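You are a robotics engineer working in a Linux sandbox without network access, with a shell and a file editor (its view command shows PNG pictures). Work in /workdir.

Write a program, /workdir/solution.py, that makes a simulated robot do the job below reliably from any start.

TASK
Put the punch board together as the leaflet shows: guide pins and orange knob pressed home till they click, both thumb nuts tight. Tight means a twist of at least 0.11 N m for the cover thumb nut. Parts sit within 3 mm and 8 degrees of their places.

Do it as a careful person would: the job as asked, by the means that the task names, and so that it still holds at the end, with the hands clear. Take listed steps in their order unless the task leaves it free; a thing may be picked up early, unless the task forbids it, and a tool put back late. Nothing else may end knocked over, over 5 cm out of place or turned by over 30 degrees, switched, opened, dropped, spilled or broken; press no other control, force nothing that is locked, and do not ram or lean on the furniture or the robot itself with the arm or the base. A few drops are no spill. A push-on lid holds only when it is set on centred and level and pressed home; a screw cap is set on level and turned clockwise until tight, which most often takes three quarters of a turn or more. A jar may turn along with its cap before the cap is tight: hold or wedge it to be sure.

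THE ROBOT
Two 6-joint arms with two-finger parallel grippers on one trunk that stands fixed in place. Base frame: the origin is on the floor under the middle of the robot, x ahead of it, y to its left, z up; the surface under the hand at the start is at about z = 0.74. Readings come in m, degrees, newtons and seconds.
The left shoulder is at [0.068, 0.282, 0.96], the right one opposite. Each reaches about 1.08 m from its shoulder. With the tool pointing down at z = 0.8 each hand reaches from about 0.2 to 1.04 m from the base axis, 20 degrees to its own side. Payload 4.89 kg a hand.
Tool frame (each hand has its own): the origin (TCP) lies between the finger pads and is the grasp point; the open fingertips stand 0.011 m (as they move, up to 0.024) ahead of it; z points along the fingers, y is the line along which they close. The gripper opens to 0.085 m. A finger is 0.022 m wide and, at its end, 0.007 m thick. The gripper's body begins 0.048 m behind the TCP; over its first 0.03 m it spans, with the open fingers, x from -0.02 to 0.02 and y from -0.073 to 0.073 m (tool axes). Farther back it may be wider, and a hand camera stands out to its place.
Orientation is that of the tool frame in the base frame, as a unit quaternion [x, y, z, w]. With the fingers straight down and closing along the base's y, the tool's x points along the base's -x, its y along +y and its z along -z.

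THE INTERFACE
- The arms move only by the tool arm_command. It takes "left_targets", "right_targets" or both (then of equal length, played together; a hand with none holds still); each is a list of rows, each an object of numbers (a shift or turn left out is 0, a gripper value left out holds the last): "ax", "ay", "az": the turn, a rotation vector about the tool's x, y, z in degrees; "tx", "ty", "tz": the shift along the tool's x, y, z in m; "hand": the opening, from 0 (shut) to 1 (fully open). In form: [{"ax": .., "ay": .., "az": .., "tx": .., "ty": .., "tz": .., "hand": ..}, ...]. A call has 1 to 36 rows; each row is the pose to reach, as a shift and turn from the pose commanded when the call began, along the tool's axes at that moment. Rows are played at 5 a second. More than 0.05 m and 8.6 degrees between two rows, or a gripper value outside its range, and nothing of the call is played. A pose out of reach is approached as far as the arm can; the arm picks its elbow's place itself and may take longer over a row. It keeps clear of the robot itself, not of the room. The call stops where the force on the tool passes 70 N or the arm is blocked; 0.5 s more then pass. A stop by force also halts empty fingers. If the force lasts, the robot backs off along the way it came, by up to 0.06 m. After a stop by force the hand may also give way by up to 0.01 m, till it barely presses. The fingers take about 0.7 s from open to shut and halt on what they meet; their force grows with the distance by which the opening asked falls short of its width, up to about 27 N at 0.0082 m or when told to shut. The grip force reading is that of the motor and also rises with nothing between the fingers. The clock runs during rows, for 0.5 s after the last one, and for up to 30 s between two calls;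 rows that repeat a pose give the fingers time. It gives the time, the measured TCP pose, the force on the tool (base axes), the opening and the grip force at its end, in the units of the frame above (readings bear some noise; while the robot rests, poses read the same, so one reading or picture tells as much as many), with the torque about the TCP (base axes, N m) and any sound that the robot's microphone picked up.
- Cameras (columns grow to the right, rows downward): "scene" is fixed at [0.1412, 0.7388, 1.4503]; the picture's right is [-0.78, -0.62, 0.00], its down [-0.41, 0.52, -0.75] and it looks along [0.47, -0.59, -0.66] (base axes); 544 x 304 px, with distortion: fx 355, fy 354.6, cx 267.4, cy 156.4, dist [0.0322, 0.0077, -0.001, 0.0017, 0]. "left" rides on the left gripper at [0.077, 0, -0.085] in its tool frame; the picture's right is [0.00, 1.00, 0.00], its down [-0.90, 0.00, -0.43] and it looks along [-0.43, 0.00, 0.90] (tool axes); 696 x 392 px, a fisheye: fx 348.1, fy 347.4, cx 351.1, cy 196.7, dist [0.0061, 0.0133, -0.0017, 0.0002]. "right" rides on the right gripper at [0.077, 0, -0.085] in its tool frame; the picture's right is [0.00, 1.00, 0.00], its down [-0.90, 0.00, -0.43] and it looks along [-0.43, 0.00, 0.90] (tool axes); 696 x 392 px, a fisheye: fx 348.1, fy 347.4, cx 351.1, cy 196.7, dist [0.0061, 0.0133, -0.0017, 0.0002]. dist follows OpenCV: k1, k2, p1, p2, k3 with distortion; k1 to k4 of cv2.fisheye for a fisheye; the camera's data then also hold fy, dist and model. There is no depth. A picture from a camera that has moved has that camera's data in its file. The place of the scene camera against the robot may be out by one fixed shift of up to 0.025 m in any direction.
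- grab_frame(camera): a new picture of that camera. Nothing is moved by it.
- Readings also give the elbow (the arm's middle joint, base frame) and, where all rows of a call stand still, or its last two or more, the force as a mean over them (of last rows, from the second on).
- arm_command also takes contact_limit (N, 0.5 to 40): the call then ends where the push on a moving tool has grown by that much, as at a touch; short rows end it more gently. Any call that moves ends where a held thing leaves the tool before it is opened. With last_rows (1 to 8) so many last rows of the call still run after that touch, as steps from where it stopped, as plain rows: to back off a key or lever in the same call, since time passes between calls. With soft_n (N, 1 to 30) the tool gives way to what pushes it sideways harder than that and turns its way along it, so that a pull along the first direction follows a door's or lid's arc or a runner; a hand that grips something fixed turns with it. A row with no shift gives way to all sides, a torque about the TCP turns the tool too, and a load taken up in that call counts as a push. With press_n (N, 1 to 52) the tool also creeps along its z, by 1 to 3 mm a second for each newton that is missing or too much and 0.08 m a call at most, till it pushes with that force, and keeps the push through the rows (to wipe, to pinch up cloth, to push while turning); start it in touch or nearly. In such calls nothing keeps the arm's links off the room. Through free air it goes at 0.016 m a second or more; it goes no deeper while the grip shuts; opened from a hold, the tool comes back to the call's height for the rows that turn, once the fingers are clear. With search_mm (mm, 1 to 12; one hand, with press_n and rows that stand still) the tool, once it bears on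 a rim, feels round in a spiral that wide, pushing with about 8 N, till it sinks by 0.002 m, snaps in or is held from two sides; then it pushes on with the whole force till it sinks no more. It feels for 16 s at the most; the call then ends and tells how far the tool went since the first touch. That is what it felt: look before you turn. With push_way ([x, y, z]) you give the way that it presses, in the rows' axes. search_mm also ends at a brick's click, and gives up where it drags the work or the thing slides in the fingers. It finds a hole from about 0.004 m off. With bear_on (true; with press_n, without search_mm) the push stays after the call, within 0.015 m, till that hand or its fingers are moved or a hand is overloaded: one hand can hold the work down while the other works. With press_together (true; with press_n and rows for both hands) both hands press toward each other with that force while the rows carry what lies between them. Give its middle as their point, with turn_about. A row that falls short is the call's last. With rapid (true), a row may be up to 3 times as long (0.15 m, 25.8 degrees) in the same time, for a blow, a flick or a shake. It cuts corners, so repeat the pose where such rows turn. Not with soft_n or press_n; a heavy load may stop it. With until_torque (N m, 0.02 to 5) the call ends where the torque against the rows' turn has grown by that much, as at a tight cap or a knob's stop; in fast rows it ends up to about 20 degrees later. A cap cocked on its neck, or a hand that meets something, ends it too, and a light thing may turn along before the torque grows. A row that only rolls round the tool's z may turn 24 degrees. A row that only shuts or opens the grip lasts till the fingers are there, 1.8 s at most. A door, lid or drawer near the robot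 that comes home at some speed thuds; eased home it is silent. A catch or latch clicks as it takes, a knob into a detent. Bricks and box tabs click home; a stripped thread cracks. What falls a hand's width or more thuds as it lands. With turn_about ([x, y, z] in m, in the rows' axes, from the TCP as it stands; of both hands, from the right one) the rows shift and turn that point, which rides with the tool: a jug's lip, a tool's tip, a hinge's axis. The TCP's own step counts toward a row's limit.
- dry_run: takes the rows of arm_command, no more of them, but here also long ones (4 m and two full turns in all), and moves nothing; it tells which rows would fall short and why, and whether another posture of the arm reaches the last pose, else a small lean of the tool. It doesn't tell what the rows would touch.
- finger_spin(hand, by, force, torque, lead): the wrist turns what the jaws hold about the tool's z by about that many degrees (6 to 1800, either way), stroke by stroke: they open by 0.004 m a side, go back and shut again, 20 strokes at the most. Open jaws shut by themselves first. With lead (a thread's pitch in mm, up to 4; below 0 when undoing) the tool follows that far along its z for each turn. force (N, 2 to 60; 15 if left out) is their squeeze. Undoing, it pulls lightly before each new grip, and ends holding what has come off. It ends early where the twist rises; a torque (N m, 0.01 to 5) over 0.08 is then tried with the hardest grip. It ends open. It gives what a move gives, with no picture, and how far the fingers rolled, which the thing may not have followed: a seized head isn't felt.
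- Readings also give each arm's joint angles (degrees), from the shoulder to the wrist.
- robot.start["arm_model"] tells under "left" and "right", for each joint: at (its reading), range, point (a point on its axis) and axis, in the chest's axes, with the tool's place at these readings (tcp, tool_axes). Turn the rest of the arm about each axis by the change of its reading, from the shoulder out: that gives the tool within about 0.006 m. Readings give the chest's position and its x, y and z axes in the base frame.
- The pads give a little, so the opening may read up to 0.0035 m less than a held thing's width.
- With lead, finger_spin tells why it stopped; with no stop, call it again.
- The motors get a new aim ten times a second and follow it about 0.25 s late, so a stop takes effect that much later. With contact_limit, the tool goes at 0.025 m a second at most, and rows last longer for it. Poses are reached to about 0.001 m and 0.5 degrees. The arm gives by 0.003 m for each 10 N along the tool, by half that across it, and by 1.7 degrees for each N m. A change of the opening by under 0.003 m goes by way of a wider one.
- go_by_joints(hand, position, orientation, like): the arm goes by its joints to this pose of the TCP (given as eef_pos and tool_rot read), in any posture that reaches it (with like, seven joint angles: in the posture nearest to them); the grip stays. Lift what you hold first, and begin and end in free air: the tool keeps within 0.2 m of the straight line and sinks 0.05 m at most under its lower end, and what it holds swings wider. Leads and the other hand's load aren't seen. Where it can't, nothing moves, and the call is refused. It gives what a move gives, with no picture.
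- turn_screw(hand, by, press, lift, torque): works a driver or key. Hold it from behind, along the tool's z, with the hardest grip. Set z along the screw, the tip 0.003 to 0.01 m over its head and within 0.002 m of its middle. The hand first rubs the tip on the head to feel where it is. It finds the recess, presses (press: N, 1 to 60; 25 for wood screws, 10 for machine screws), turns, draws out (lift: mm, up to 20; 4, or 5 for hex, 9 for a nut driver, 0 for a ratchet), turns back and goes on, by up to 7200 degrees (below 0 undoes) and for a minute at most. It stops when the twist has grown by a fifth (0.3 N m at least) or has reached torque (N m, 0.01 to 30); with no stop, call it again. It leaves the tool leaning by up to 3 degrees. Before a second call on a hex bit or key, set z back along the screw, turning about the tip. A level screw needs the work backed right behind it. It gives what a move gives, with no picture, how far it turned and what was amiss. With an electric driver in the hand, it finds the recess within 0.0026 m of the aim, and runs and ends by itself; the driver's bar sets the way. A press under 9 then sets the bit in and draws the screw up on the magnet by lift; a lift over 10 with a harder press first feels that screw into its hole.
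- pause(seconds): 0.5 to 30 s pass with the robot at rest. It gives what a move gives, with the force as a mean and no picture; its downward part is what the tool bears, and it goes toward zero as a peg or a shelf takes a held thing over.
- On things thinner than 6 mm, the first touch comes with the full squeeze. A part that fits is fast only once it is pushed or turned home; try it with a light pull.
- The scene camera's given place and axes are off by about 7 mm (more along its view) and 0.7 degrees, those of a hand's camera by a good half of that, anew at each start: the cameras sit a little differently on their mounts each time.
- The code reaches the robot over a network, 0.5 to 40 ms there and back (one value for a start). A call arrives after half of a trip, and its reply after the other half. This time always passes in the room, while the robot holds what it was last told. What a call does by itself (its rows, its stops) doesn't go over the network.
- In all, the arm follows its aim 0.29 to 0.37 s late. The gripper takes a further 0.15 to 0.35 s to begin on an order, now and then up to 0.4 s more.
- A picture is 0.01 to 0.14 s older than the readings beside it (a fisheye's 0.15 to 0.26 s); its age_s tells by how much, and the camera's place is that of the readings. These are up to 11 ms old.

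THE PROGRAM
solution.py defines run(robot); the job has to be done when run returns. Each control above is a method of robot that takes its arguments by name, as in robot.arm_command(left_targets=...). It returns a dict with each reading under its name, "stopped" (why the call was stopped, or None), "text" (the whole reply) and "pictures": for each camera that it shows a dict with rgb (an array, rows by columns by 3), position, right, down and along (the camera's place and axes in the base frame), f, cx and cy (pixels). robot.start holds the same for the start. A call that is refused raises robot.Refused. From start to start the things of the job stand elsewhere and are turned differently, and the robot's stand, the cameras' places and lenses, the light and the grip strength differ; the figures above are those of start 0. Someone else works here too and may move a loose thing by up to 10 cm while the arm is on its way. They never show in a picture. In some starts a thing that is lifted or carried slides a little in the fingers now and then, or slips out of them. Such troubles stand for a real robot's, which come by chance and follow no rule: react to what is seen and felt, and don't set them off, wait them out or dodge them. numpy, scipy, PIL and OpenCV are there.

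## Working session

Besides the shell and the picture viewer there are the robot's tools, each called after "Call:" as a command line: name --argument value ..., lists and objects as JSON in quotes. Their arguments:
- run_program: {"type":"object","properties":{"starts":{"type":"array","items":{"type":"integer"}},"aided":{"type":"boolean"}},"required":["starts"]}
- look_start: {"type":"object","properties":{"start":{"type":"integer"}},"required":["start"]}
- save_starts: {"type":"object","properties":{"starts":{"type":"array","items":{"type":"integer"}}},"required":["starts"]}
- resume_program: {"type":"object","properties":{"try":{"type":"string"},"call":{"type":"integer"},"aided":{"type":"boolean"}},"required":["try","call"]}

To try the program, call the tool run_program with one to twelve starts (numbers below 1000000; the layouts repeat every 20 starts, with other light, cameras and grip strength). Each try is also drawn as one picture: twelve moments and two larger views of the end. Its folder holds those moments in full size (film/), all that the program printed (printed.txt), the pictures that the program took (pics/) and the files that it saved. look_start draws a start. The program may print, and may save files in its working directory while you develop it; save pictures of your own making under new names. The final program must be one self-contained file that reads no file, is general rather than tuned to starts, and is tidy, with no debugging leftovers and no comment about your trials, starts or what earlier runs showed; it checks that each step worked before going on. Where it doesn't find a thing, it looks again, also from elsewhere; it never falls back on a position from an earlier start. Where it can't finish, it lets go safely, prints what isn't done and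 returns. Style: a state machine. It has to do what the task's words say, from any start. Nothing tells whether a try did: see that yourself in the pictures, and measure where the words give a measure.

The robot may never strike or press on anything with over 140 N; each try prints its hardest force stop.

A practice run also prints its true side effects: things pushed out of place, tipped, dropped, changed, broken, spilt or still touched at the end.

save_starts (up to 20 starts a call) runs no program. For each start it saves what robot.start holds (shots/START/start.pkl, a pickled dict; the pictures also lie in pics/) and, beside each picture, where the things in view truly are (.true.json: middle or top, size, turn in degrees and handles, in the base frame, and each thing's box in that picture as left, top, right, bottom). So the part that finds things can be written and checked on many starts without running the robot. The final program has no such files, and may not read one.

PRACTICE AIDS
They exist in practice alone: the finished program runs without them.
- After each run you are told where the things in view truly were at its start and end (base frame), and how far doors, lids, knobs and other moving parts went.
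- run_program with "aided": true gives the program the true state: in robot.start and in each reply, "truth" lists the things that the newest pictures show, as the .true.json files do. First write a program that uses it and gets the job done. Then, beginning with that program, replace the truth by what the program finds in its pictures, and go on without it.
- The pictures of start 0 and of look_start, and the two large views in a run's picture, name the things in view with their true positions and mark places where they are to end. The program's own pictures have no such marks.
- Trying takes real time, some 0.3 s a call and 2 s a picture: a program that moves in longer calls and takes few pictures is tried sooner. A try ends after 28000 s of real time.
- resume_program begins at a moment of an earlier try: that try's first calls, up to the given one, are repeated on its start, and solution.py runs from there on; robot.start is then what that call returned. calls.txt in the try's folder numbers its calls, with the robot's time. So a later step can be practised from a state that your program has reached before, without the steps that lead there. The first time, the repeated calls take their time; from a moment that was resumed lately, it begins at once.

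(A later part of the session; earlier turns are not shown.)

```bash
cd /workdir && cat src/e_parts.py src/f_cell.py
```

```text
# ---------------------------------------------------------------- the parts

PIN_STANDS = [(-45, -70, 8.8, 18, 3.8), (-95, -70, 8.8, 18, 3.8)]
STYLUS_STAND = (95, 85, 11.8, 28, 7.2)
PUNCH_REST = (box(-94.7, -56.3, -65.7, -42), 24.7)

GREY = ((-0.12, -0.25, -3), (0.15, 0.2, 2))
CREAM = ((-0.12, -0.05, -0.7), (0.18, 0.35, 2))
BRASS = ((-0.1, 0.18, -3), (0.33, 1.2, 2))
ORANGE = ((0.15, 0.45, -3), (0.7, 1.6, 2))
BROWN = ((0.12, 0.05, -3), (0.9, 0.7, 0))

UPRIGHT, ON_FRONT, ON_BACK, UPSIDE_DOWN = np.eye(4), turn(x=90), turn(x=-90), turn(x=180)


class Thing:
    """Something on the table. Its pose is None as long as it hasn't been found."""

    def __init__(self, name, shape):
        self.name, self.shape, self.pose = name, shape, None
        self.done = False

    @property
    def middle(self):
        return apply(self.pose, self.shape.middle)


class Part(Thing):
    """A part of the punch board. Its seat is its place on the base, or on the part that is its host."""

    rests = (UPRIGHT,)      # how it lies as a rule
    fallen = ()             # how else it can lie
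    doubles = ()            # turns after which it looks much the same
    tints = GREY            # the least and the most that its tint can be
    grips = ()              # where to hold it: x, y, lowest z, highest z, the way the fingers close, the width
    floor = 1.5             # the fingertips must stay above this height of the part
    slack = 0.0             # it may be let go so far above its seat
    stroke = 0.0            # it meets what guides it so far above its seat
    proud = 0.0             # it stands so far above its seat till it is pressed or turned home
    wobbly = False          # what guides it gives way
    knob_at = None          # where it meets the knob
    round = reversible = snaps = False

    def __init__(self, name, seat, host=None):
        super().__init__(name, self.shape)
        self.seat, self.host = seat, host
        self.arm = self.in_hand = None
        self.fast = self.clicked = False
        self.not_at, self.aside = [], (0, 0)

    @property
    def leaning(self):
        """All the ways in which it can lie when it leans on something."""
        return [turn(x=tilt) @ turn(z=spin) for tilt in range(20, 180, 24)
                for spin in np.arange(0, 1 if self.round else 350, 28 / np.sin(np.radians(tilt)))]

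    def resting(self, rest):
        """The part's pose when it lies that way on level ground, with its middle over the origin."""
        return shift(*-apply(rest, self.shape.middle)[:2], -apply(rest, self.shape.skin)[:, 2].min()) @ rest

    def doubts(self, pose):
        """How often the part has been looked for there in vain."""
        return sum(np.linalg.norm(apply(pose, self.shape.middle) - place) < 8 for place in self.not_at)

    def turned(self, pose, by):
        return pose @ about(self.shape.middle, by)

    def equals(self, pose):
        """All the poses that come to the same as this one."""
        if not self.round:
            return [pose]
        poses = [pose, self.turned(pose, UPSIDE_DOWN)] if self.reversible else [pose]
        poses = [p for p in poses if p[2, 2] > -0.4] or poses
        return [p @ turn(z=heading(p[2, :2]) + yaw) for p in poses for yaw in range(0, 360, 15)]


class Die(Part):
    shape, floor, stroke = die_shape(), 6.8, 5.4
    fallen = (UPSIDE_DOWN, ON_BACK, turn(y=90), turn(y=-90))
    grips = ((0, 11, 5, 14.8, 90, 26), (0, 9, 0, 14.8, 0, 48))


class Pin(Part):
    shape, floor, slack, stroke = pin_shape(), 17, 3, 9.7
    proud, snaps = 6.3, True
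    round = reversible = True
    rests = (UPRIGHT, ON_FRONT)
    grips = ((0, 0, 12, 35.5, 90, 6),)


class Spring(Part):
    shape, slack, stroke = spring_shape(), 12, 28
    round = reversible = wobbly = True
    rests = (UPRIGHT, ON_FRONT)
    grips = ((0, 0, 0.5, 13.5, 90, 11.6),)


class Punch(Part):
    shape, floor, stroke, wobbly = punch_shape(), 14, 14, True
    rests, knob_at = (turn(x=-36.3), UPRIGHT), (0, -14.9, 35.5)
    fallen = (turn(x=-163), ON_FRONT, ON_BACK, turn(y=65), turn(y=-65))
    grips = ((0, -1, 19.1, 29, 0, 44), (0, -8.4, 19.1, 29, 90, 38.8))


class Fence(Part):
    shape, stroke = fence_shape(), 54
    fallen, doubles = (ON_FRONT,), (turn(z=180),)
    grips = ((5, 0, 0, 9.7, 90, 25.6),)


class InchFence(Fence):
    tints = CREAM


class CentimetreFence(Fence):
    tints = ORANGE


class Cover(Part):
    shape, floor, stroke, knob_at = cover_shape(), 12, 44, (0, -4.9, 33.3)
    fallen, doubles = (UPSIDE_DOWN, ON_FRONT, ON_BACK), (turn(z=180),)
    grips = ((0, 0, 14, 33, 90, 51.8),)


class Nut(Part):
    shape, tints, floor, stroke, proud, round = nut_shape(), BRASS, 2.5, 10.3, 6.3, True
    rests, doubles = (UPRIGHT, ON_FRONT), (UPSIDE_DOWN,)
    grips = ((0, 0, 3, 13, 90, 22),)


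class Knob(Part):
    shape, tints, floor, stroke, proud = knob_shape(), ORANGE, 13, 10, 3
    round = snaps = wobbly = True
    rests, doubles = (UPRIGHT, ON_FRONT), (UPSIDE_DOWN,)
    grips = ((0, 0, 0, 21.4, 90, 30),)


class Stylus(Part):
    shape, tints, floor, slack, stroke, round = stylus_shape(), BROWN, 48, 20, 22, True
    rests = (ON_FRONT, UPRIGHT)
    grips = ((0, 0, 30, 72, 90, 12),)


def leaflet_parts():
    """The parts in the leaflet's order."""
    die = Die("die block", shift(0, 44, 4.6))
    return [die,
            Pin("left guide pin", shift(-13, 11, 5.2), die), Pin("right guide pin", shift(13, 11, 5.2), die),
            Spring("left spring", shift(-13, 11, 14.9), die), Spring("right spring", shift(13, 11, 14.9), die),
            Punch("notch punch", shift(0, 11, 9.8), die),
            InchFence("inch fence", shift(-78.5, 55, 10) @ turn(z=180)),
            CentimetreFence("centimetre fence", shift(78.5, 55, 10)),
            Cover("head cover", shift(0, 45, 20)),
            Nut("left thumb nut", shift(-50, 55, 53.7)), Nut("right thumb nut", shift(50, 55, 53.7)),
            Knob("orange knob", shift(0, 40.1, 43.6)),
            Stylus("stylus", shift(112, 83, 10))]


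# ---------------------------------------------------------------- moving about the table

CRUISE = TABLE + 170


class Cell:
    """The two arms, and what is known of the things on the table."""

    def __init__(self, robot):
        self.robot = robot
        self.arms = [Arm(robot, "left"), Arm(robot, "right")]
        self.base = Thing("base", base_shape())
        self.leaflet = Thing("leaflet", leaflet_shape())
        self.boards = [Thing("board with the pins", board_shape(PIN_STANDS)),
                       Thing("board with the stylus", board_shape([STYLUS_STAND], [PUNCH_REST]))]
        self.parts = leaflet_parts()
        self.held = None

    def things(self, *but):
        everything = [self.base, self.leaflet, *self.boards, *self.parts]
        return [thing for thing in everything if thing.pose is not None and thing not in (self.held, *but)]

    def terrain(self, part, margin=0):
        """The terrain without the part."""
        return Terrain(self.things(part, self.leaflet), margin)

    def bodies(self, arm, tool, width):
        """The shapes and poses of the hand and of what it holds."""
        hand = [(hand_shape(round(width)), tool)]
        return hand + [(self.held.shape, tool @ self.held.in_hand)] if arm.holding else hand

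    def clearances(self, arm, tool, width, *but):
        """How much room the hand, the wrist and what the hand holds have towards each solid near them."""
        room, joints = [], arm.posture(tool)[3]
        for shape, pose in self.bodies(arm, tool, width):
            room.append([apply(pose, shape.skin)[:, 2].min() - TABLE])
            for thing in self.things(*but):
                there = inv(pose) @ thing.pose
                if shape.distances(apply(there, [thing.shape.middle])).min() < thing.shape.radius + 40:
                    room.append(thing.shape.distances(apply(inv(there), shape.skin)).min(0))
                    room.append(shape.distances(apply(there, thing.shape.skin)).min(0))
        room.append([thing.shape.distances(apply(inv(thing.pose), joints)).min() - 70 for thing in self.things(*but)])
        return np.concatenate(room)

    def travel(self, arm, goal, width=None):
        """Takes the hand to a pose in free air, over and round what is in the way. The other arm makes room."""
        for other in self.arms:
            if other is not arm and goal is not arm.home and gap(other.tool, other.home)[0] > 20:
                self.travel(other, other.home)

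        def above(pose, farthest=np.inf):
            x, y, z = pose[:3, 3]
            return arm.drawn_in(placed(pose, (min(x, farthest), y, max(z, CRUISE))))

        def room(route):
            widest = max(arm.width, width or 0)
            return min(min(self.clearances(arm, pose, widest).min(), 30 if arm.reaches(pose, -4) else 5)
                       for pose in arm.path(route, 25)[2:])

        routes = [[goal], [above(arm.aim), above(goal), goal],
                  [above(arm.aim), above(arm.aim, 650), above(goal, 650), above(goal), goal]]
        routes = [[b for a, b in zip([arm.aim] + route, route) if b is goal or gap(a, b)[0] > 1 < gap(b, goal)[0]]
                  for route in routes]
        route = next((route for route in routes if room(route) > 25), None) or max(routes, key=room)
        arm.move(*route, step=24 if arm.holding else 42, rest=2, width=width)

    def low_route(self, arm, goal, bow, terrain):
        """Poses close above the terrain on a line, bowed to one side, that ends over the goal. Gives its cost too."""
        poses = np.array([arm.aim, *arm.path([placed(goal, (*goal[:2, 3], arm.aim[2, 3]))], 13)])
        count = np.arange(len(poses))
        aside = bow * np.cross(UP, (goal - arm.aim)[:3, 3])
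        poses[:, :3, 3] += np.outer(np.sin(np.pi * count / count[-1]), aside)
        skin = np.vstack([apply(pose, shape.skin) for shape, pose in self.bodies(arm, np.eye(4), arm.width)])
        lowest = np.array([pose[2, 3] + 11 - terrain.clearance(apply(pose, skin)) for pose in poses])
        lowest[[0, -1]] = np.maximum(lowest[[0, -1]], (arm.aim[2, 3], goal[2, 3]))
        poses[:, 2, 3] = (lowest - 14 * np.maximum(np.abs(count - count[:, None]) - 0.5, 0)).max(1)
        outwards = min(poses[[0, -1], 0, 3]) - poses[:, 0, 3].min()
        beyond = sum(not arm.reaches(pose, -4) for pose in poses)
        return (poses[:, 2, 3].mean() + 10 * abs(bow) + 0.3 * outwards + 20 * beyond), poses

    def convey(self, arm, goal):
        """Takes what the hand holds to a pose over the goal, slowly and low, so that it can't fall far."""
        terrain = self.terrain(self.held, 12)
        routes = [self.low_route(arm, goal, bow, terrain) for bow in (0, 0.12, -0.12, 0.25, -0.25, 0.4, -0.4)]
        for _, poses in sorted(routes, key=lambda route: route[0]):
            route = [arm.drawn_in(pose) for pose in poses]
            log('   route', len(route), np.array([p[2, 3] for p in route[::3]]).round(), min(self.clearances(arm, pose, arm.width).min() for pose in route))  #DEV
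            if all(self.clearances(arm, pose, arm.width).min() > 6 for pose in route):
                arm.move(route[0], step=8, rest=0)
                return arm.move(*route[1:], step=16, rest=2)
        return self.travel(arm, arm.drawn_in(shift(z=40) @ goal))

    def look(self, arm, target, distance, yaw, pitch=0.0, roll=0.0):
        """A view of the target; yaw counts from the arm's own way to it. The hand leans as its reach demands."""
        frame = shift(*target) @ turn(z=heading(target - arm.shoulder))
        for farther, lean in product((0, 40, 90, 150), (0, 6, -6, 12, -12, 18, -20, 24, 32, 40)):
            tool = frame @ turn(y=-lean) @ viewpoint(np.zeros(3), distance + farther, yaw, pitch, roll)
            width = None if arm.holding else 85
            if arm.reaches(tool, 15) and self.clearances(arm, tool, width or arm.width).min() > 28:
                self.travel(arm, tool, width)
                return [arm.view()]
        return []

    def nearer_arm(self, point):
        return min(self.arms, key=lambda arm: np.linalg.norm(point - arm.shoulder))

    def look_over(self, target, distance, yaw=0.0, arm=None):
        """Two views of the target, from either side."""
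        arm = arm or self.nearer_arm(target)
        return [view for roll in (22, -22) for view in self.look(arm, target, distance, yaw, 0, roll)]

    def sweep(self, offset):
        """Views of all the table within reach; each offset gives other viewpoints."""
        views = []
        for arm in self.arms:
            stops = [(610 - 0.4 * offset, -20), (760 - 0.4 * offset, -15), (885, 10)]
            for y in (490 + offset, 280 + offset, 80 + offset):
                for x, pitch in stops:
                    self.travel(arm, arm.drawn_in(shift(x, y * arm.sign, TABLE + 195) @ turn(y=-pitch) @ DOWN), 85)
                    views.append(arm.view())
                stops.reverse()
        return views
```

```bash
cd /workdir && cat src/a_geometry.py src/b_shapes.py
```

```text
import re
from collections import Counter, namedtuple
from functools import cache, cached_property
from itertools import islice, product

import cv2
import numpy as np
from scipy import ndimage
from scipy.spatial import cKDTree
from scipy.spatial.transform import Rotation

# ---------------------------------------------------------------- geometry
# Lengths are in mm, angles in degrees, poses are 4 x 4 matrices.

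UP = np.array([0.0, 0.0, 1.0])


def shift(x=0.0, y=0.0, z=0.0):
    pose = np.eye(4)
    pose[:3, 3] = x, y, z
    return pose


def turn(x=0.0, y=0.0, z=0.0):
    pose = np.eye(4)
    pose[:3, :3] = cv2.Rodrigues(np.radians([x, y, z]))[0]
    return pose


def inv(pose):
    out = np.eye(4)
    out[:3, :3] = pose[:3, :3].T
    out[:3, 3] = -pose[:3, :3].T @ pose[:3, 3]
    return out


def apply(pose, points):
    return np.asarray(points, float) @ pose[:3, :3].T + pose[:3, 3]


def placed(pose, position):
    out = pose.copy()
    out[:3, 3] = position
    return out


def nudge(step):
    return shift(*step[:3]) @ turn(*step[3:6])


def turn_of(pose):
    return Rotation.from_matrix(pose[:3, :3]).as_rotvec(degrees=True)


def gap(a, b):
    """The distance and the angle between two poses."""
    return np.linalg.norm(a[:3, 3] - b[:3, 3]), np.linalg.norm(turn_of(inv(a) @ b))


def unit(vectors):
    return vectors / (np.linalg.norm(vectors, axis=-1, keepdims=True) + 1e-12)


def angle(a, b):
    return np.degrees(np.arccos(np.clip(unit(a) @ unit(b), -1, 1)))


def heading(vector):
    return np.degrees(np.arctan2(vector[1], vector[0]))


def about(point, motion):
    return shift(*point) @ motion @ shift(*-np.asarray(point))


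def wrap(degrees):
    return (degrees + 180) % 360 - 180


def swing(a, b):
    """The shortest turn that brings direction a to direction b."""
    return turn(*unit(np.cross(a, b)) * angle(a, b))


class View:
    """A picture, with the pose and the lens of its camera."""

    def __init__(self, picture, camera):
        self.rgb, self.given = picture["rgb"], camera
        self.lens = np.array([picture["f"], picture.get("fy", picture["f"]), picture["cx"], picture["cy"]])
        self.dist = np.array(picture["dist"], float)
        self.blind = np.zeros(self.rgb.shape[:2], np.uint8)
        self.correct(np.zeros(10))

    def correct(self, mount):
        """Takes over a calibration: shift, turn, focal length, centre and distortion."""
        self.pose = self.given @ nudge(mount)
        self.eye = self.pose[:3, 3]
        self.focal = self.lens[:2] * (1 + mount[6] / 100)
        self.centre = self.lens[2:] + mount[7:9]
        self.k = self.dist[:4] + [mount[9] / 100, 0, 0, 0]

    def stretch(self, theta):
        t, k = theta * theta, self.k
        return 1 + t * (k[0] + t * (k[1] + t * (k[2] + t * k[3])))

    def project(self, points):
        q = (points - self.eye) @ self.pose[:3, :3]
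        r = np.hypot(q[..., 0], q[..., 1]) + 1e-9
        theta = np.arctan2(r, q[..., 2])
        return q[..., :2] * (theta * self.stretch(theta) / r)[..., None] * self.focal + self.centre

    def rays(self, pixels):
        m = (pixels - self.centre) / self.focal
        bent = theta = np.hypot(m[..., 0], m[..., 1]) + 1e-9
        for _ in range(8):
            theta = bent / self.stretch(theta)
        q = np.concatenate([m * (np.sin(theta) / bent)[..., None], np.cos(theta)[..., None]], -1)
        return q @ self.pose[:3, :3].T

    def on_level(self, pixels, z):
        rays = self.rays(pixels)
        return self.eye + rays * ((z - self.eye[2]) / np.minimum(rays[..., 2], -1e-3))[..., None]

    def mask(self, shape, pose, border):
        """Marks the part of the picture that a shape covers as blind."""
        for corners in shape.corners:
            points = np.array([k * corners[:, None] + (1 - k) * corners for k in (0.25, 0.5)]).reshape(-1, 3)
            hull = cv2.convexHull(np.round(self.project(apply(pose, points))).astype(np.int32))
            cv2.fillConvexPoly(self.blind, hull, 1)
            cv2.polylines(self.blind, [hull], True, 1, border)

    def explain(self, points, strokes):
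        """Marks the edges of a known thing, so that they count little as those of another."""
        ends = self.project(np.stack([points - strokes / 2, points + strokes / 2], 1))
        cv2.polylines(self.novelty, list(np.round(ends).astype(np.int32)), False, 0.35, 2)

    def shows(self, pixels, border=4):
        rows, columns = self.blind.shape
        u, v = pixels[..., 0], pixels[..., 1]
        inside = (u > border) & (u < columns - 1 - border) & (v > border) & (v < rows - 1 - border)
        return inside & (self.blind[np.where(inside, v, 0).astype(int), np.where(inside, u, 0).astype(int)] == 0)

    @cached_property
    def novelty(self):
        return np.ones(self.blind.shape, np.float32)

    @cached_property
    def grey(self):
        """The colour of the table, which shows the camera's colour cast."""
        colours = self.rgb[::6, ::6][self.blind[::6, ::6] == 0].astype(float)
        warmth = (colours[:, 0] + 8) / (colours[:, 2] + 8)
        return np.percentile(colours[warmth < 1.15 * np.percentile(warmth, 40)], 75, axis=0)


def sample(image, pixels):
    columns, rows = np.moveaxis(pixels.astype(np.float32), -1, 0)
    return cv2.remap(image, columns, rows, cv2.INTER_CUBIC, borderMode=cv2.BORDER_REPLICATE).astype(np.float32)


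STEP, LIGHT_LINE, DARK_LINE = 0, 1, -1


class Shape:
    """A thing's form: convex solids, and points along the edges that a picture shows of it."""

    def __init__(self, spacing=1.5):
        self.spacing = self.stroke = spacing
        self.points, self.tangents = np.zeros((0, 3)), np.zeros((0, 3))
        self.kinds, self.ids = np.zeros(0, int), np.zeros(0, int)
        self.planes, self.starts = np.zeros((0, 4)), []
        self.corners, self.rods = [], []

    def add(self, points, tangents, kind):
        self.ids = np.append(self.ids, [len(self.points)] * len(points))
        self.kinds = np.append(self.kinds, [kind] * len(points))
        self.points = np.vstack([self.points, points])
        self.tangents = np.vstack([self.tangents, np.broadcast_to(tangents, points.shape)])
        return self

    def spread(self, length, least=2):
        count = max(least, int(length / self.spacing + 0.618))
        return (np.arange(count) + 0.5) / count

    def line(self, a, b, kind=STEP):
        a, b = np.array(a, float), np.array(b, float)
        return self.add(a + np.outer(self.spread(np.linalg.norm(b - a)), b - a), unit(b - a), kind)

    def outline(self, polygon, z):
        for a, b in zip(polygon, polygon[1:] + polygon[:1]):
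            self.line((*a, z), (*b, z))
        return self

    def ring(self, x, y, z, radius, kind=STEP):
        a = 2 * np.pi * self.spread(2 * np.pi * radius, 16)
        c, s = np.cos(a), np.sin(a)
        return self.add(np.c_[x + radius * c, y + radius * s, z + 0 * a], np.c_[-s, c, 0 * a], kind)

    def solid(self, polygon, low, high):
        """An upright prism over a convex, anticlockwise polygon."""
        p = np.array(polygon, float)
        normals = unit((np.roll(p, -1, 0) - p) @ [[0, -1], [1, 0]])
        sides = np.c_[normals, np.zeros(len(p)), (normals * p).sum(1)]
        self.starts.append(len(self.planes))
        self.planes = np.vstack([self.planes, sides, [0, 0, 1, high], [0, 0, -1, -low]])
        self.corners.append(np.array([(*xy, z) for xy in p for z in (low, high)]))
        return self

    def frame(self, polygon, low, high):
        for xy in polygon:
            self.line((*xy, low), (*xy, high))
        return self.outline(polygon, low).outline(polygon, high)

    def prism(self, polygon, low, high):
        return self.solid(polygon, low, high).frame(polygon, low, high)

    def rod(self, x, y, radius, low, high, rims=True):
        a = np.arange(12) * np.pi / 6
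        self.rods.append((x, y, radius, low + (high - low) * self.spread(high - low)))
        if rims:
            self.ring(x, y, low, radius).ring(x, y, high, radius)
        return self.solid(np.c_[x + radius * np.cos(a), y + radius * np.sin(a)], low, high)

    def hides(self, points, eye, margin=-0.05):
        """Which of the points lie behind the solids, seen from the eye."""
        room = self.planes[:, 3] + margin - points @ self.planes[:, :3].T
        rate = (eye - points) @ self.planes[:, :3].T + 1e-9
        enter = np.maximum.reduceat(np.where(rate < 0, room / rate, 0), self.starts, 1)
        leave = np.minimum.reduceat(np.where(rate > 0, room / rate, 1), self.starts, 1)
        return (enter < leave).any(1)

    def distances(self, points):
        """About how far each point is from each solid; below 0 inside."""
        return np.maximum.reduceat(points @ self.planes[:, :3].T - self.planes[:, 3], self.starts, 1)

    @cached_property
    def skin(self):
        sides = [(x + radius * np.cos(a), y + radius * np.sin(a), z)
                 for x, y, radius, heights in self.rods for z in heights[::2] for a in np.arange(6) * np.pi / 3]
        return np.vstack([self.points, *self.corners, *sides])

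    @cached_property
    def middle(self):
        return (self.skin.min(0) + self.skin.max(0)) / 2

    @cached_property
    def radius(self):
        return np.linalg.norm(self.skin - self.middle, axis=1).max()

    def edges(self, eye):
        """The edge points in sight of the eye, with their tangents, kinds and edge numbers."""
        parts = [(self.points, self.tangents, self.kinds, self.ids)]
        for x, y, radius, heights in self.rods:
            towards = np.arctan2(eye[1] - y, eye[0] - x)
            half = np.arccos(min(1.0, radius / (np.hypot(eye[0] - x, eye[1] - y) + 1e-9)))
            for a in (towards - half, towards + half) if half > 0.8 else ():
                foot = np.array([x + radius * np.cos(a), y + radius * np.sin(a), 0])
                n = len(heights)
                parts.append((foot + np.outer(heights, UP), np.tile(UP, (n, 1)),
                              np.full(n, STEP), np.full(n, -len(parts))))
        parts = [np.concatenate(column) for column in zip(*parts)]
        seen = ~self.hides(parts[0], eye)
        return [column[seen] for column in parts]


def box(x0, x1, y0, y1):
    return [(x0, y0), (x1, y0), (x1, y1), (x0, y1)]


# ---------------------------------------------------------------- the things of the job

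TABLE = 740.0
DOWN = turn(y=180)
CAMERA = shift(77, 0, -85) @ turn(y=-25.5) @ turn(z=90)


def base_shape():
    plate, pocket = box(-129.8, 129.8, -93.9, 93.9), box(-25, 25, 18.9, 68.9)
    s = Shape(3).solid(plate, 0, 4.6).frame(plate, 0, 10).outline(pocket, 10).outline(pocket, 4.6)
    for side in (box(-129.8, -25, -93.9, 93.9), box(25, 129.8, -93.9, 93.9),
                 box(-26, 26, -93.9, 18.9), box(-26, 26, 68.9, 93.9)):
        s.solid(side, 0, 10)
    for x in (-50, 50):
        s.rod(x, 55, 3, 10, 62, False).ring(x, 55, 10, 3).ring(x, 55, 64, 1.4)
    for x in (-117, 117):
        s.rod(x, 55, 3, 10, 16, False).ring(x, 55, 10, 3)
    for x in -25.4 * np.arange(1, 5):
        s.line((x, -64, 10), (x, 13, 10), LIGHT_LINE).ring(x, -71.1, 10, 3.9, LIGHT_LINE)
    s.line((8, 12, 10), (94, -74, 10), DARK_LINE).line((-129, 16, 10), (129, 16, 10))
    return s.prism(box(102.2, 121.8, 73.2, 92.8), 10, 32).ring(112, 83, 32, 7.2)


def die_shape():
    plate, block = box(-23.9, 23.9, -23.9, 23.9), box(-23.9, 23.9, -2, 23.9)
    s = Shape().solid(plate, 0, 4.9).solid(block, 0, 14.8)
    s.outline(plate, 0.5).outline(box(-23.9, 23.9, -23.9, -2), 4.9).outline(block, 14.8)
    for side in (-1, 1):
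        for y, low, high in ((-23.9, 0.5, 4.9), (-2, 4.9, 14.8), (23.9, 0.5, 14.8)):
            s.line((23.9 * side, y, low), (23.9 * side, y, high))
        s.ring(13 * side, 10.9, 14.8, 3.5).line((0, -17.3, 4.9), (14.2 * side, -2, 4.9))
    return s


def punch_shape():
    s = Shape().prism(box(-22, 22, -10.6, 11), 19.1, 29).prism(box(-15, 15, -27.8, -10.6), 19.1, 29)
    s.prism([(0, -26.8), (12.9, -13.4), (-12.9, -13.4)], 0, 19.1).rod(0, -14.9, 5, 29, 35)
    return s.ring(0, -14.9, 35.5, 3.6).ring(-13, 0, 29, 3.7).ring(13, 0, 29, 3.7)


def cover_shape():
    s = Shape(2).frame(box(-62, 62, -25.9, 25.9), 30, 33.3).ring(0, -4.9, 33.3, 16.7)
    for side in (box(-62, -14, -25.9, 25.9), box(14, 62, -25.9, 25.9), box(-15, 15, -25.9, -19), box(-15, 15, 9, 25.9)):
        s.solid(side, 30, 33.3)
    s.prism(box(-38, 38, 23, 25.9), 0.9, 30).prism(box(-38, 38, -25.9, -23), 0.9, 30)
    for x in (-50, 50):
        s.prism(box(x - 11.7, x + 11.7, -1.7, 21.7), 0, 30).ring(x, 10, 33.3, 4.55)
    return s


def fence_shape():
    return Shape(2).prism(box(-51.3, 51.3, -12.8, 12.8), 0, 9.7).ring(-28.5, 0, 9.7, 4.05).ring(38.5, 0, 9.7, 3.85)


def pin_shape():
    return Shape().rod(0, 0, 3, 2, 35.5, False).ring(0, 0, 0, 1.5).ring(0, 0, 37.5, 1.5)


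def spring_shape():
    return Shape(1).rod(0, 0, 5.8, 0.3, 13.5).ring(0, 0, 0.3, 4.5).ring(0, 0, 13.5, 4.5)


def nut_shape():
    s = Shape().rod(0, 0, 9, 0, 3).rod(0, 0, 11, 3, 13).ring(0, 0, 14, 10)
    return s.ring(0, 0, 0, 3.3).ring(0, 0, 14, 3.3)


def knob_shape():
    return Shape().rod(0, 0, 15, 0, 21.4).rod(0, 0, 13.1, 21.4, 25, False).ring(0, 0, 25, 13.1).ring(0, 0, 0, 5.4)


def stylus_shape():
    s = Shape(2).rod(0, 0, 6, 0, 72, False).rod(0, 0, 1.1, 92, 103, False)
    return s.ring(0, 0, 0, 6).ring(0, 0, 91, 3).ring(0, 0, 105, 2.2)


def leaflet_shape():
    s = Shape(6).solid(box(-210, 210, -4, 300), -4, 0).solid(box(-210, 210, 75, 225), -130, 0)
    s.outline(box(-210, 210, 0, 300), 0)
    for y in (8, 95, 182, 269):
        s.line((-201.5, y, 0), (201.5, y, 0), DARK_LINE)
    for x, low in ((-201.5, 8), (-100.7, 8), (0, 95), (100.7, 95), (201.5, 8)):
        s.line((x, low, 0), (x, 269, 0), DARK_LINE)
    return s


def board_shape(stands=(), blocks=()):
    s = Shape(4).prism(box(-130, 130, -120, 120), 0, 6)
    s.spacing = 1.5
    for x, y, half, top, bore in stands:
        s.prism(box(x - half, x + half, y - half, y + half), 6, top).ring(x, y, top, bore)
    for outline, top in blocks:
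        s.prism(outline, 6, top)
    return s


def fingertips(width):
    """How far the fingertips stand ahead of the TCP."""
    return np.sqrt(57.15 ** 2 - (width / 2 - 5.7) ** 2) - 32.8


@cache
def hand_shape(width, whole=True):
    """The fingers at an opening and, if whole, the gripper's body, the camera and the wrist too."""
    s, y, tip = Shape(5), width / 2, fingertips(width)
    for half, inner, outer, low, high in ((11, y, y + 7.5, tip - 38, tip), (7.5, y + 7, y + 14, tip - 42, tip - 7),
                                          (19.5, y, y + 32, tip - 58, tip - 42),
                                          (19.5, 0.6 * y, min(73, y + 48), -60, tip - 55)):
        s.prism(box(-half, half, inner, outer), low, high).prism(box(-half, half, -outer, -inner), low, high)
    if whole:
        s.spacing = 15
        s.prism(box(-20, 20, -73, 73), -78, -48).prism(box(-38, 38, -60, 60), -145, -78)
        s.prism(box(30, 100, -24, 24), -125, -72).rod(0, 0, 48, -300, -145)
    return s
```

```bash
cd /workdir && cat src/c_fit.py src/c_relief.py src/d_arm.py
```

```text
# ---------------------------------------------------------------- fitting shapes to pictures

class Trace:
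    """The edges of a shape as a view should show them, and where the view does show them."""

    def __init__(self, view, shape, pose, others=()):
        points, tangents, kinds, ids = shape.edges(apply(inv(pose), view.eye))
        world = apply(pose, points)
        pixels = view.project(world)
        along = view.project(world + 0.1 * tangents @ pose[:3, :3].T) - pixels
        length = np.linalg.norm(along, axis=1) * np.linalg.norm(world - view.eye, axis=1) / view.focal[0] / 0.1
        keep = view.shows(pixels) & (length > 0.15)
        for other in others:
            back = inv(other.pose)
            keep &= ~other.shape.hides(apply(back, world), apply(back, view.eye), -0.6)
        self.view, self.share = view, length[keep].sum() / (length.sum() + 1e-9)
        self.points, self.tangents, self.kinds, self.ids = points[keep], tangents[keep], kinds[keep], ids[keep]
        self.pixels, self.length = pixels[keep], np.minimum(length[keep], 1)
        self.along = unit(along[keep])
        self.normals = self.along @ [[0, 1], [-1, 0]]

    def crowded(self):
        """Where two edges run so close that the picture can't tell them apart."""
        i, j = cKDTree(self.pixels).query_pairs(5.0, output_type="ndarray").T
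        apart = np.abs(((self.pixels[i] - self.pixels[j]) * self.normals[i]).sum(1))
        parallel = np.abs((self.normals[i] * self.normals[j]).sum(1)) > 0.9
        pair = (self.ids[i] != self.ids[j]) & parallel & (apart < 2.5)
        return np.isin(np.arange(len(self.pixels)), np.r_[i[pair], j[pair]])

    def response(self, profile):
        step = np.linalg.norm(profile[..., 5:-1] + profile[..., 4:-2] - profile[..., 2:-4] - profile[..., 1:-5], axis=0)
        grey = profile.mean(0)
        ridge = (2 * grey[:, 3:-3] - grey[:, :-6] - grey[:, 6:]) * self.kinds[:, None]
        return np.where(self.kinds[:, None] == STEP, step / 3, ridge)

    def search(self, reach):
        """Looks across each edge, up to reach pixels either way, for the best step or line."""
        offsets = np.arange(-np.ceil(reach) - 2, np.ceil(reach) + 2.1, 0.5)
        across = self.pixels[:, None] + offsets[:, None] * self.normals[:, None]
        profile = sum(sample(self.view.rgb, across + s * self.along[:, None]) for s in (-1.2, 0, 1.2)) / 3
        profile = np.array(cv2.split(profile))
        response, light = self.response(profile), self.response(255 * (profile / 255) ** 2.2)
        before, here, after = light[:, :-2], light[:, 1:-1], light[:, 2:]
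        offsets = offsets[4:-4]
        contrast = np.maximum(response[:, 1:-1], 0) / (2.0 + 0.025 * profile[..., 4:-4].mean(0))
        quality = (here >= before) * (here > after) * contrast ** 2 / (1 + contrast ** 2)
        best = np.argmax(quality * (1 + 0.1 * np.log1p(contrast)) * np.exp(-0.7 * (offsets / reach) ** 2), 1)
        at = np.arange(len(best)), best
        bend = np.minimum(before[at] - 2 * here[at] + after[at], -1e-6)
        self.offset = offsets[best] + 0.5 * np.clip(0.5 * (before[at] - after[at]) / bend, -0.5, 0.5)
        self.found = self.pixels + self.offset[:, None] * self.normals
        self.quality = quality[at] * sample(self.view.novelty, self.found[None])[0]
        self.worth = self.length * np.where(self.crowded(), 0.25, 1)
        return self

    def misses(self, pose):
        return ((self.view.project(apply(pose, self.points)) - self.found) * self.normals).sum(1)


def traces_of(shape, pose, views, reach, others=()):
    traces = [Trace(view, shape, pose, others) for view in views]
    return [trace.search(reach) for trace in traces if len(trace.points) > 5]


def agreement(traces):
    """The share of the edges, 0 to 1, that the pictures show just where they should be."""
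    hits = sum((t.worth * t.quality * np.exp(-0.5 * (t.offset / 0.8) ** 2)).sum() for t in traces)
    return hits / (sum(t.worth.sum() for t in traces) + 3)


def solve(misses, values, spreads, traces, scale):
    """Robust least squares; each value is drawn towards 0 according to its spread."""
    weights = np.concatenate([trace.worth * trace.quality for trace in traces])
    for _ in range(3):
        now = misses(values)
        slopes = np.array([misses(values + 1e-3 * e) - now for e in np.eye(len(values))]) / 1e-3
        weighted = slopes * weights / (1 + (now / scale) ** 2) ** 2
        pull = 1 / np.square(spreads)
        values = values - np.linalg.solve(weighted @ slopes.T + np.diag(pull), weighted @ now + pull * values)
    return values


def fit(shape, pose, views, spreads=(5, 5, 5, 5, 5, 5), reaches=(6, 4, 2.5, 1.5), others=(), pivot=None):
    """Moves a shape about a pivot till its edges lie on those in the views. Gives its pose and the agreement."""
    pivot = shift(*apply(pose, shape.middle)) if pivot is None else pivot
    values, inner = np.zeros(6), inv(pivot) @ pose

    def misses(trial):
        moved = pivot @ nudge(trial) @ inner
        return np.concatenate([trace.misses(moved) for trace in traces])

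    for reach in reaches:
        traces = traces_of(shape, pose, views, reach, others)
        if not traces:
            return pose, 0.0
        values = solve(misses, values, spreads, traces, 0.6 * reach)
        pose = pivot @ nudge(values) @ inner
    return pose, agreement(traces_of(shape, pose, views, 2, others))


def best_fit(shape, guesses, views, *how, **more):
    return max((fit(shape, pose, views, *how, **more) for pose in guesses), key=lambda f: f[1], default=(None, 0.0))


def calibrate(shape, pose, views, mount):
    """Fits a camera's mount and lens along with the pose of a level shape. Gives both and the agreement."""
    values = np.r_[np.zeros(6), mount]
    spreads = np.array([9, 9, 0.05, 0.01, 0.01, 5, 3, 3, 7, 0.6, 0.6, 0.6, 0.3, 1, 1, 0.2])

    def adopt(trial):
        for view in views:
            view.correct(trial[6:])
        return pose @ nudge(trial)

    def misses(trial):
        moved = adopt(trial)
        return np.concatenate([trace.misses(moved) for trace in traces])

    for reach in (12, 12, 8, 6, 4, 2.5, 1.5, 1.5):
        traces = traces_of(shape, adopt(values), views, reach)
        values = solve(misses, values, spreads, traces, 0.6 * reach)
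    return adopt(values), values[6:], agreement(traces)


# ---------------------------------------------------------------- searching the table

class Terrain:
    """The height of the table and of the things on it, which are made wider by a margin, or narrower."""

    def __init__(self, things, margin=0):
        heights = np.full((1400, 1800), TABLE, np.float32)
        solids = [apply(thing.pose, corners) for thing in things for corners in thing.shape.corners]
        for corners in sorted(solids, key=lambda corners: corners[:, 2].max()):
            outline = cv2.convexHull(np.stack(self.cells(corners)[::-1], -1))
            cv2.fillConvexPoly(heights, outline, corners[:, 2].max())
        disc = cv2.getStructuringElement(cv2.MORPH_ELLIPSE, (2 * abs(margin) + 1,) * 2)
        self.heights = cv2.dilate(heights, disc) if margin > 0 else cv2.erode(heights, disc)

    @staticmethod
    def cells(points):
        return np.int32(np.clip(points[..., 0] + 0.5, 0, 1399)), np.int32(np.clip(points[..., 1] + 900.5, 0, 1799))

    def under(self, points):
        return self.heights[self.cells(points)]

    def clearance(self, points):
        return (points[:, 2] - self.under(points)).min()


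def edge_field(image):
    """The edges of an image, each as a vector at twice the edge's angle; soft shadows are left out."""
    colours = np.array(cv2.split(cv2.GaussianBlur(image, (0, 0), 0.7)))
    down, across = np.gradient(colours, axis=(1, 2))
    field = np.array([(across * across - down * down).sum(0), -2 * (across * down).sum(0)])
    size = cv2.magnitude(*field) + 1e-9
    contrast = np.sqrt(size) / (0.5 + 0.008 * colours.mean(0))
    contrast = np.maximum(contrast - cv2.GaussianBlur(contrast, (0, 0), 2.5), 0) ** 2
    return field * (contrast / (1 + contrast) / size)


class Relief:
    """The edges that some views show, laid on levels above a patch of the table."""

    def __init__(self, views, low, high, cell, things=()):
        self.cell, self.levels, self.layers = cell, {}, []
        self.grid = np.moveaxis(np.mgrid[low[0]:high[0]:cell, low[1]:high[1]:cell], 0, -1).astype(np.float32)
        heights = np.minimum(Terrain(things, -3).under(self.grid), TABLE + 60)
        plates = np.minimum(heights, TABLE + 10)
        self.ground = heights - plates + cv2.GaussianBlur(plates, (0, 0), 10 / cell)
        for view in views:
            height = view.eye[2] - TABLE
            first = np.maximum(view.eye[:2] - 1.3 * height, np.subtract(low, 40)).round()
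            last = np.minimum(view.eye[:2] + 1.3 * height, np.add(high, 40))
            if min(last - first) > 20:
                self.layers.append((np.float32(view.eye), np.float32(first + cell / 2 - 0.5), self.layer(view, first, last)))

    def layer(self, view, first, last):
        """The edges that a view shows, as if they lay on the table, weighted by how well it shows them."""
        x, y = np.mgrid[first[0] + 1.5:last[0]:4, first[1] + 1.5:last[1]:4]
        floor = np.stack([x, y, 0 * x + TABLE], -1)
        weight = 1e8 * (view.eye[2] - TABLE) ** 4 / np.square(floor - view.eye).sum(2) ** 3
        pixels, weight = (cv2.resize(np.float32(coarse), None, fx=4, fy=4) for coarse in (view.project(floor), weight))
        weight *= view.shows(pixels)
        edges = edge_field(sample(view.rgb, pixels)) * (weight * sample(view.novelty, pixels) ** 2)
        layer = cv2.GaussianBlur(cv2.merge([*edges, weight]), (0, 0), 0.45 * self.cell)
        return np.int16(cv2.resize(layer, None, fx=1 / self.cell, fy=1 / self.cell).round())

    def level(self, z):
        if z not in self.levels:
            total = np.zeros(self.ground.shape + (3,), np.float32)
            for eye, first, layer in self.layers:
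                scale = (eye[2] - TABLE) / (eye[2] - self.ground - z)
                row, column = ((eye[i] - first[i] + (self.grid[..., i] - eye[i]) * scale) / self.cell for i in (0, 1))
                total += cv2.remap(layer, column, row, cv2.INTER_LINEAR)
            self.levels[z] = [np.pad(total[..., i] / (total[..., 2] + 30), 64) for i in (0, 1)]
        return self.levels[z]

    def scores(self, points, tangents):
        rows, columns = self.ground.shape
        total = np.zeros((rows, columns), np.float32)
        for (x, y, z), (a, b, _) in zip(points, tangents):
            i, j = 64 + round(x / self.cell), 64 + round(y / self.cell)
            for field, factor in zip(self.level(5 * round(z / 5)), (a * a - b * b, 2 * a * b)):
                cv2.scaleAdd(field[i:i + rows, j:j + columns], factor, total, total)
        return total / np.square(tangents[:, :2]).sum()

    def search(self, shape, rest, count, span=360):
        """The likeliest poses of a shape that lies as rest says, placed anywhere and turned within span."""
        points, tangents = shape.edges(apply(inv(rest), [0, 0, 600]))[:2]
        points, tangents = apply(rest, points), tangents @ rest[:3, :3].T
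        flat = np.flatnonzero((np.abs(tangents[:, 2]) < 0.9) & (points[:, 2] < 90))
        flat = flat[np.linspace(0, len(flat) - 1, min(len(flat), 90)).astype(int)]
        steps = 1 + int(np.radians(span) * np.linalg.norm(points[flat, :2], axis=1).mean() / self.cell / 2)
        best, yaws = np.zeros(self.ground.shape, np.float32), np.zeros(self.ground.shape, np.float32)
        for yaw in (np.arange(steps) / steps - 0.5) * span:
            scores = self.scores(apply(turn(z=yaw), points[flat]), apply(turn(z=yaw), tangents[flat]))
            yaws[scores > best] = yaw
            best = np.maximum(best, scores)
        peaks = np.argwhere((best == ndimage.maximum_filter(best, 9)) & (best > 0.05))
        peaks = sorted(map(tuple, peaks), key=lambda peak: -best[peak])[:count]
        return [shift(*self.grid[p], self.ground[p]) @ turn(z=yaws[p]) @ rest for p in peaks]


# ---------------------------------------------------------------- an arm

FULL_STRETCH = 812.0
POSE_SCATTER = np.diag(np.square([0.45, 0.45, 0.45, 0.12, 0.12, 0.12]))


class Dropped(Exception):
    """What the hand held has slipped out of it."""


class Arm:
    """One arm with its gripper and its camera."""

    def __init__(self, robot, side):
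        self.robot, self.side = robot, side
        self.sign = 1 if side == "left" else -1
        self.shoulder = 1000 * (np.array(robot.start["arm_model"][side]["point"][0]) + robot.start["chest position"])
        self.home = shift(430, 480 * self.sign, 980) @ DOWN
        self.mount = np.zeros(10)
        self.holding = self.clicked = False
        self.note(robot.start)
        self.opening = self.width

    def note(self, reply):
        self.tool = shift(*np.array(reply[self.side + "_eef_pos"]) * 1000)
        self.tool[:3, :3] = Rotation.from_quat(reply[self.side + "_tool_rot"]).as_matrix()
        self.aim, self.doubt = self.tool, 4 * POSE_SCATTER
        self.width = 1000 * reply[self.side + "_width"]
        self.force = np.array(reply.get(self.side + "_mean force", reply[self.side + "_force"]))
        self.clicked |= bool(re.search("heard:.*(snap|click)", reply.get("text", "")))
        devnote(self, reply)  #DEV
        return reply

    def posture(self, tool):
        """How far the arm must stretch for a pose, its pan, its wrist's roll and its wrist's joints."""
        wrist = apply(tool, [0, 0, -242])
        out = wrist - self.shoulder
        pan = heading(out) + self.sign * np.degrees(np.arcsin(134 / max(134, np.hypot(*out[:2]))))
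        across = turn(z=pan)[:3, 1]
        ahead = unit(np.cross(tool[:3, 2], across))
        inner = wrist - 100 * ahead
        outer = inner + self.sign * 134 * across
        roll = np.degrees(np.arctan2(-ahead @ tool[:3, 1], -ahead @ tool[:3, 0]))
        return np.linalg.norm(outer - self.shoulder), pan, roll, np.array([inner, outer])

    def reaches(self, tool, spare=0.0):
        stretch, _, roll, joints = self.posture(tool)
        ahead = np.hypot(*(joints[1] - self.shoulder)[:2])
        return stretch < FULL_STRETCH - spare and ahead > 190 and abs(roll) < 168 and joints[0, 2] > TABLE + 85

    def drawn_in(self, tool):
        """The pose, shifted towards the shoulder as far as it is out of reach."""
        beyond = max(0.0, self.posture(tool)[0] - FULL_STRETCH + 3)
        return shift(*1.1 * beyond * unit((self.shoulder - tool[:3, 3])[:2])) @ tool

    def lean_and_yaw(self, tool):
        """A pose's turn as a lean and a yaw, counted so that the wrist never has to pass its stop."""
        lean = swing(-UP, tool[:3, 2])
        _, pan, roll, _ = self.posture(tool)
        yaw = heading(-(inv(lean) @ tool)[:3, 0])
        return np.r_[turn_of(lean)[:2], pan + roll + wrap(yaw - pan - roll)]

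    def path(self, goals, step):
        """Poses about step mm apart on straight lines through the goals; long steps ease in and out."""
        poses = [self.aim]
        for goal in goals:
            a, b = (np.r_[pose[:3, 3], self.lean_and_yaw(pose)] for pose in (poses[-1], goal))
            count = int(max(np.linalg.norm((b - a)[:3]) / step, np.linalg.norm((b - a)[3:]) / 7)) + 1
            strides = np.r_[0.4, np.ones(count - 1), 0.5, 0.2] if step > 16 else np.ones(count)
            between = a + np.outer(np.cumsum(strides) / strides.sum(), b - a)
            poses += [shift(*v[:3]) @ turn(v[3], v[4]) @ turn(z=v[5]) @ DOWN for v in between]
        return poses[1:]

    def follow(self, start, end, doubt):
        """Rows count from the commanded pose, which the readings show only roughly: this keeps track of it."""
        back = inv(end) @ start
        carry = np.kron(np.eye(2), back[:3, :3])
        carry[:3, 3:] = np.radians(np.cross(back[:3, 3], back[:3, :3].T).T)
        doubt = carry @ doubt @ carry.T + 0.02 * POSE_SCATTER
        miss = inv(end) @ self.tool
        miss = np.r_[miss[:3, 3], turn_of(miss)]
        weight = np.linalg.inv(doubt + POSE_SCATTER)
        if miss @ weight @ miss < 60:
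            self.aim, self.doubt = end @ nudge(doubt @ weight @ miss), doubt - doubt @ weight @ doubt
        else: log('   aim lost', miss)  #DEV

    def play(self, poses, width=None, **options):
        self.opening = self.opening if width is None else float(np.clip(width, 0, 85))
        for chunk in np.array_split(poses, (len(poses) + 35) // 36):
            aim, doubt, before, rows = self.aim, self.doubt, self.width, []
            for step in inv(aim) @ chunk:
                row = dict(zip(("tx", "ty", "tz", "ax", "ay", "az"), np.r_[step[:3, 3] / 1000, turn_of(step)].tolist()))
                rows.append(row if width is None else dict(row, hand=self.opening / 85))
            reply = self.note(self.robot.arm_command(**{self.side + "_targets": rows}, **options))
            if self.holding and (self.width < 2.5 or self.width < before - 2 and "left the tool" in reply["text"]):
                raise Dropped
            if reply["stopped"]:
                break
            if "press_n" not in options:
                self.follow(aim, chunk[-1], doubt)
        return reply

    def move(self, *goals, step=42, rest=1, width=None, **options):
        """Goes through the goals in straight lines, step mm a row, and rests for some rows."""
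        poses = self.path(goals, step) or [self.aim]
        return self.play(poses + poses[-1:] * rest, width, **options)

    def grip(self, width):
        return self.move(rest=2, width=width)

    def feel(self, goal, step, force=4):
        """Goes slowly towards the goal. Tells whether a touch stopped it."""
        return bool(self.move(goal, step=step, contact_limit=force)["stopped"])

    def press(self, force, **options):
        """Presses straight down and eases off again."""
        self.move(rest=10, press_n=force, push_way=(-self.tool[2, :3]).tolist(), **options)
        log('   pressed', force, self.tool[:3, 3], self.force, self.clicked)  #DEV
        for _ in range(4):
            if self.force[2] > 2:
                self.move(shift(z=0.35 * self.force[2] + 0.6) @ self.aim, step=4, rest=2)

    def view(self):
        view = View(self.robot.grab_frame(camera=self.side)["pictures"][self.side], self.tool @ CAMERA)
        view.side, view.tool = self.side, self.tool
        view.correct(self.mount)
        view.mask(hand_shape(round(self.width), False), self.tool, 5 if self.mount.any() else 35)
        devview(self, view)  #DEV
        return view


def viewpoint(target, distance, yaw, pitch=0.0, roll=0.0):
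    """The tool pose that shows the target a little above the middle of the picture, clear of the fingers."""
    tool = turn(z=yaw) @ turn(y=-pitch) @ turn(x=roll) @ DOWN
    return placed(tool, target - apply(tool @ CAMERA @ turn(x=8), [0, 0, distance]))
```

```bash
cd /workdir && cat build.py && ls dev && cat dev/env.py dev/ed.py dev/flow.py && ls
```

```text
"""build.py [final] | [RUN:CALL ...] [extra.py]"""
import sys,glob,pickle,re
src=''.join(open(f).read() for f in sorted(glob.glob('/workdir/src/*.py')))
a=sys.argv[1:]
if a and a[0]=='final': out=''.join(l for l in src.splitlines(True) if '#DEV' not in l)
else:
    out=src+'\n\n'+open('/workdir/dev/devlog.py').read();R=[]
    for x in a:
        if ':' in x:
            run,n=x.split(':');S=pickle.load(open(f'/workdir/runs/{run}/dump.pkl','rb'))['snaps'];s=[s for s in S if s['n']==int(n)][-1]
            t=[float(l.split()[1]) for l in open(f'/workdir/runs/{run}/calls.txt') if l.split()[0]==n][0]
            print(s['state'],s['part'],t);R.append((t,s))
    if R: out+='_RESUME=%r\n'%pickle.dumps(R)
    if a and a[-1].endswith('.py'): out+=open(a[-1]).read()
open('/workdir/solution.py','w').write(out);compile(out,'s','exec')
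collect.py
d2.py
det.py
devlog.py
dims.py
dry.py
ed.py
env.py
flow.py
hist.py
homes.py
lib0.py
mont.py
plans.py
refind.py
slides.py
slidetest.py
tr.py
truth.py
x1.py
x2.py
import sys,pickle,glob,time,json,os
sys.path.insert(0,'/workdir/dev')
from mont import mont,crop
from truth import truth
for _f in sorted(glob.glob('/workdir/src/*.py')): exec(compile(open(_f).read(),_f,'exec'))
np.set_printoptions(suppress=True,linewidth=200,precision=2)
def T4(t):
    T=shift(*t[0]*1000);T[:3,:3]=t[1];return T
def closeups():
    V=[];m=pickle.load(open('/workdir/tmp/m9t.pkl','rb'))
    for run in('004_start9','005_start9'):
        for p in pickle.load(open(f'/workdir/runs/{run}/log.pkl','rb')):
            tool=T4(p['tcp']);v=View(p,tool@CAMERA);v.tool=tool;v.tag=p['tag'];v.side=p['hand'];v.correct(m[v.side]);v.mask(hand_shape(85,False),tool,5);V.append(v)
    return lambda *t:[v for v in V if v.tag in t]
def draw(view,shape,pose,k=3,r=None,g=.6,others=(),size=None,dots=True):
    t=Trace(view,shape,pose,others)
    if len(t.points)<2: return np.zeros((10,10,3),np.uint8)
    t.search(2);lo,hi=t.pixels.min(0),t.pixels.max(0);c=(lo+hi)/2
    r=r or (hi-lo).max()/2+8
    if size: k=size/2/r
    im=np.ascontiguousarray(crop(view.rgb,c,r,k,g))
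    for p,q,o in zip(t.pixels,t.quality,t.offset) if dots else ():
        x=(p-c+r)*k;cv2.circle(im,(int(x[0]*16),int(x[1]*16)),12,(0,255,0) if q>.4 and abs(o)<.8 else (255,0,0),-1,cv2.LINE_AA,4)
    return im
def ps(p): return '(%.1f %.1f %.1f | %.1f %.1f %.1f)'%(*p[:3,3],*Rotation.from_matrix(p[:3,:3]).as_euler('ZYX',degrees=True))
class Fake:
    def __init__(s,n): s.start=pickle.load(open(f'/workdir/shots/{n%20}/start.pkl','rb'))
def survey(s,run='006'):
    D,T=pickle.load(open(glob.glob(f'/workdir/runs/*_start{s}/survey.pkl')[0],'rb'));V=[]
    for d in D: v=View.__new__(View);v.__dict__.update(d);V.append(v)
    return V,T
exec(open('/workdir/dev/devlog.py').read())
def dump(run,lo=0,hi=None):
    D=pickle.load(open(sorted(glob.glob(f'/workdir/runs/{run}/dump.pkl'))[-1],'rb'));V=[];T={}
    for d in D['views'][lo:hi]:
        v=View.__new__(View);v.__dict__.update(d);v.rgb=cv2.imdecode(v.rgb,-1);v.blind=cv2.imdecode(v.blind,-1);v.correct(D['mounts'][v.side]);V.append(v)
        for t in v.truth or []: T[(t['name'],tuple(t['centre']))]=t
    return V,[T[k] for k in sorted(T)],D
SETS=[0,1,2,23,24,5,26,7,8,29,30,31,32,13,34,35,36,17,38,39]
def dataset(s):
    if s<20:
        V,T=survey(s);m=pickle.load(open('/workdir/tmp/cal.pkl','rb'))[s]
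        for v in V: v.correct(m[v.side]);v.state='cal' if v.tag=='cal' else 'survey'
    else: V,T,_=dump(f'009_start{s}')
    for v in V: v.blind[:]=0;v.mask(hand_shape(85,False),v.tool,7)
    return V,T
def sub(f,a,b):
    import glob
    p=f if '/' in f else glob.glob('/workdir/src/*'+f+'.py')[0];s=open(p).read();assert s.count(a)==1,(f,s.count(a),a);open(p,'w').write(s.replace(a,b))
import sys,glob,re
for d in sorted(glob.glob(f'/workdir/runs/{sys.argv[1]}*')):
    o=[];cur=None
    for l in open(d+'/log.txt'):
        m=re.match(r'\[(\d+) t(\d+) v(\d+)\] STATE (\w+) (.*)',l)
        if m:
            if m[5]!=cur: cur=m[5];o.append([cur,m[1]])
            if m[4] not in('next_part',): o[-1].append(m[4])
        if ' real ' in l: real=l.split('real')[1].strip()
    print('==',d.split('/')[-1],real)
    for x in o:
        s=' '.join(x[2:]).replace('survey tune_cameras take_stock ','')
        if not re.fullmatch(r'locate pick grasp carry insert (release|snap release|settle release|(tighten ?){1,3}) ?check( inspect finish)?|finish|inspect finish',s): print('   ',x[0],'@'+x[1],':',s)
build.py
dev
pics
runs
shots
solution.py
src
src_v1
src_v2
start0
tmp
```

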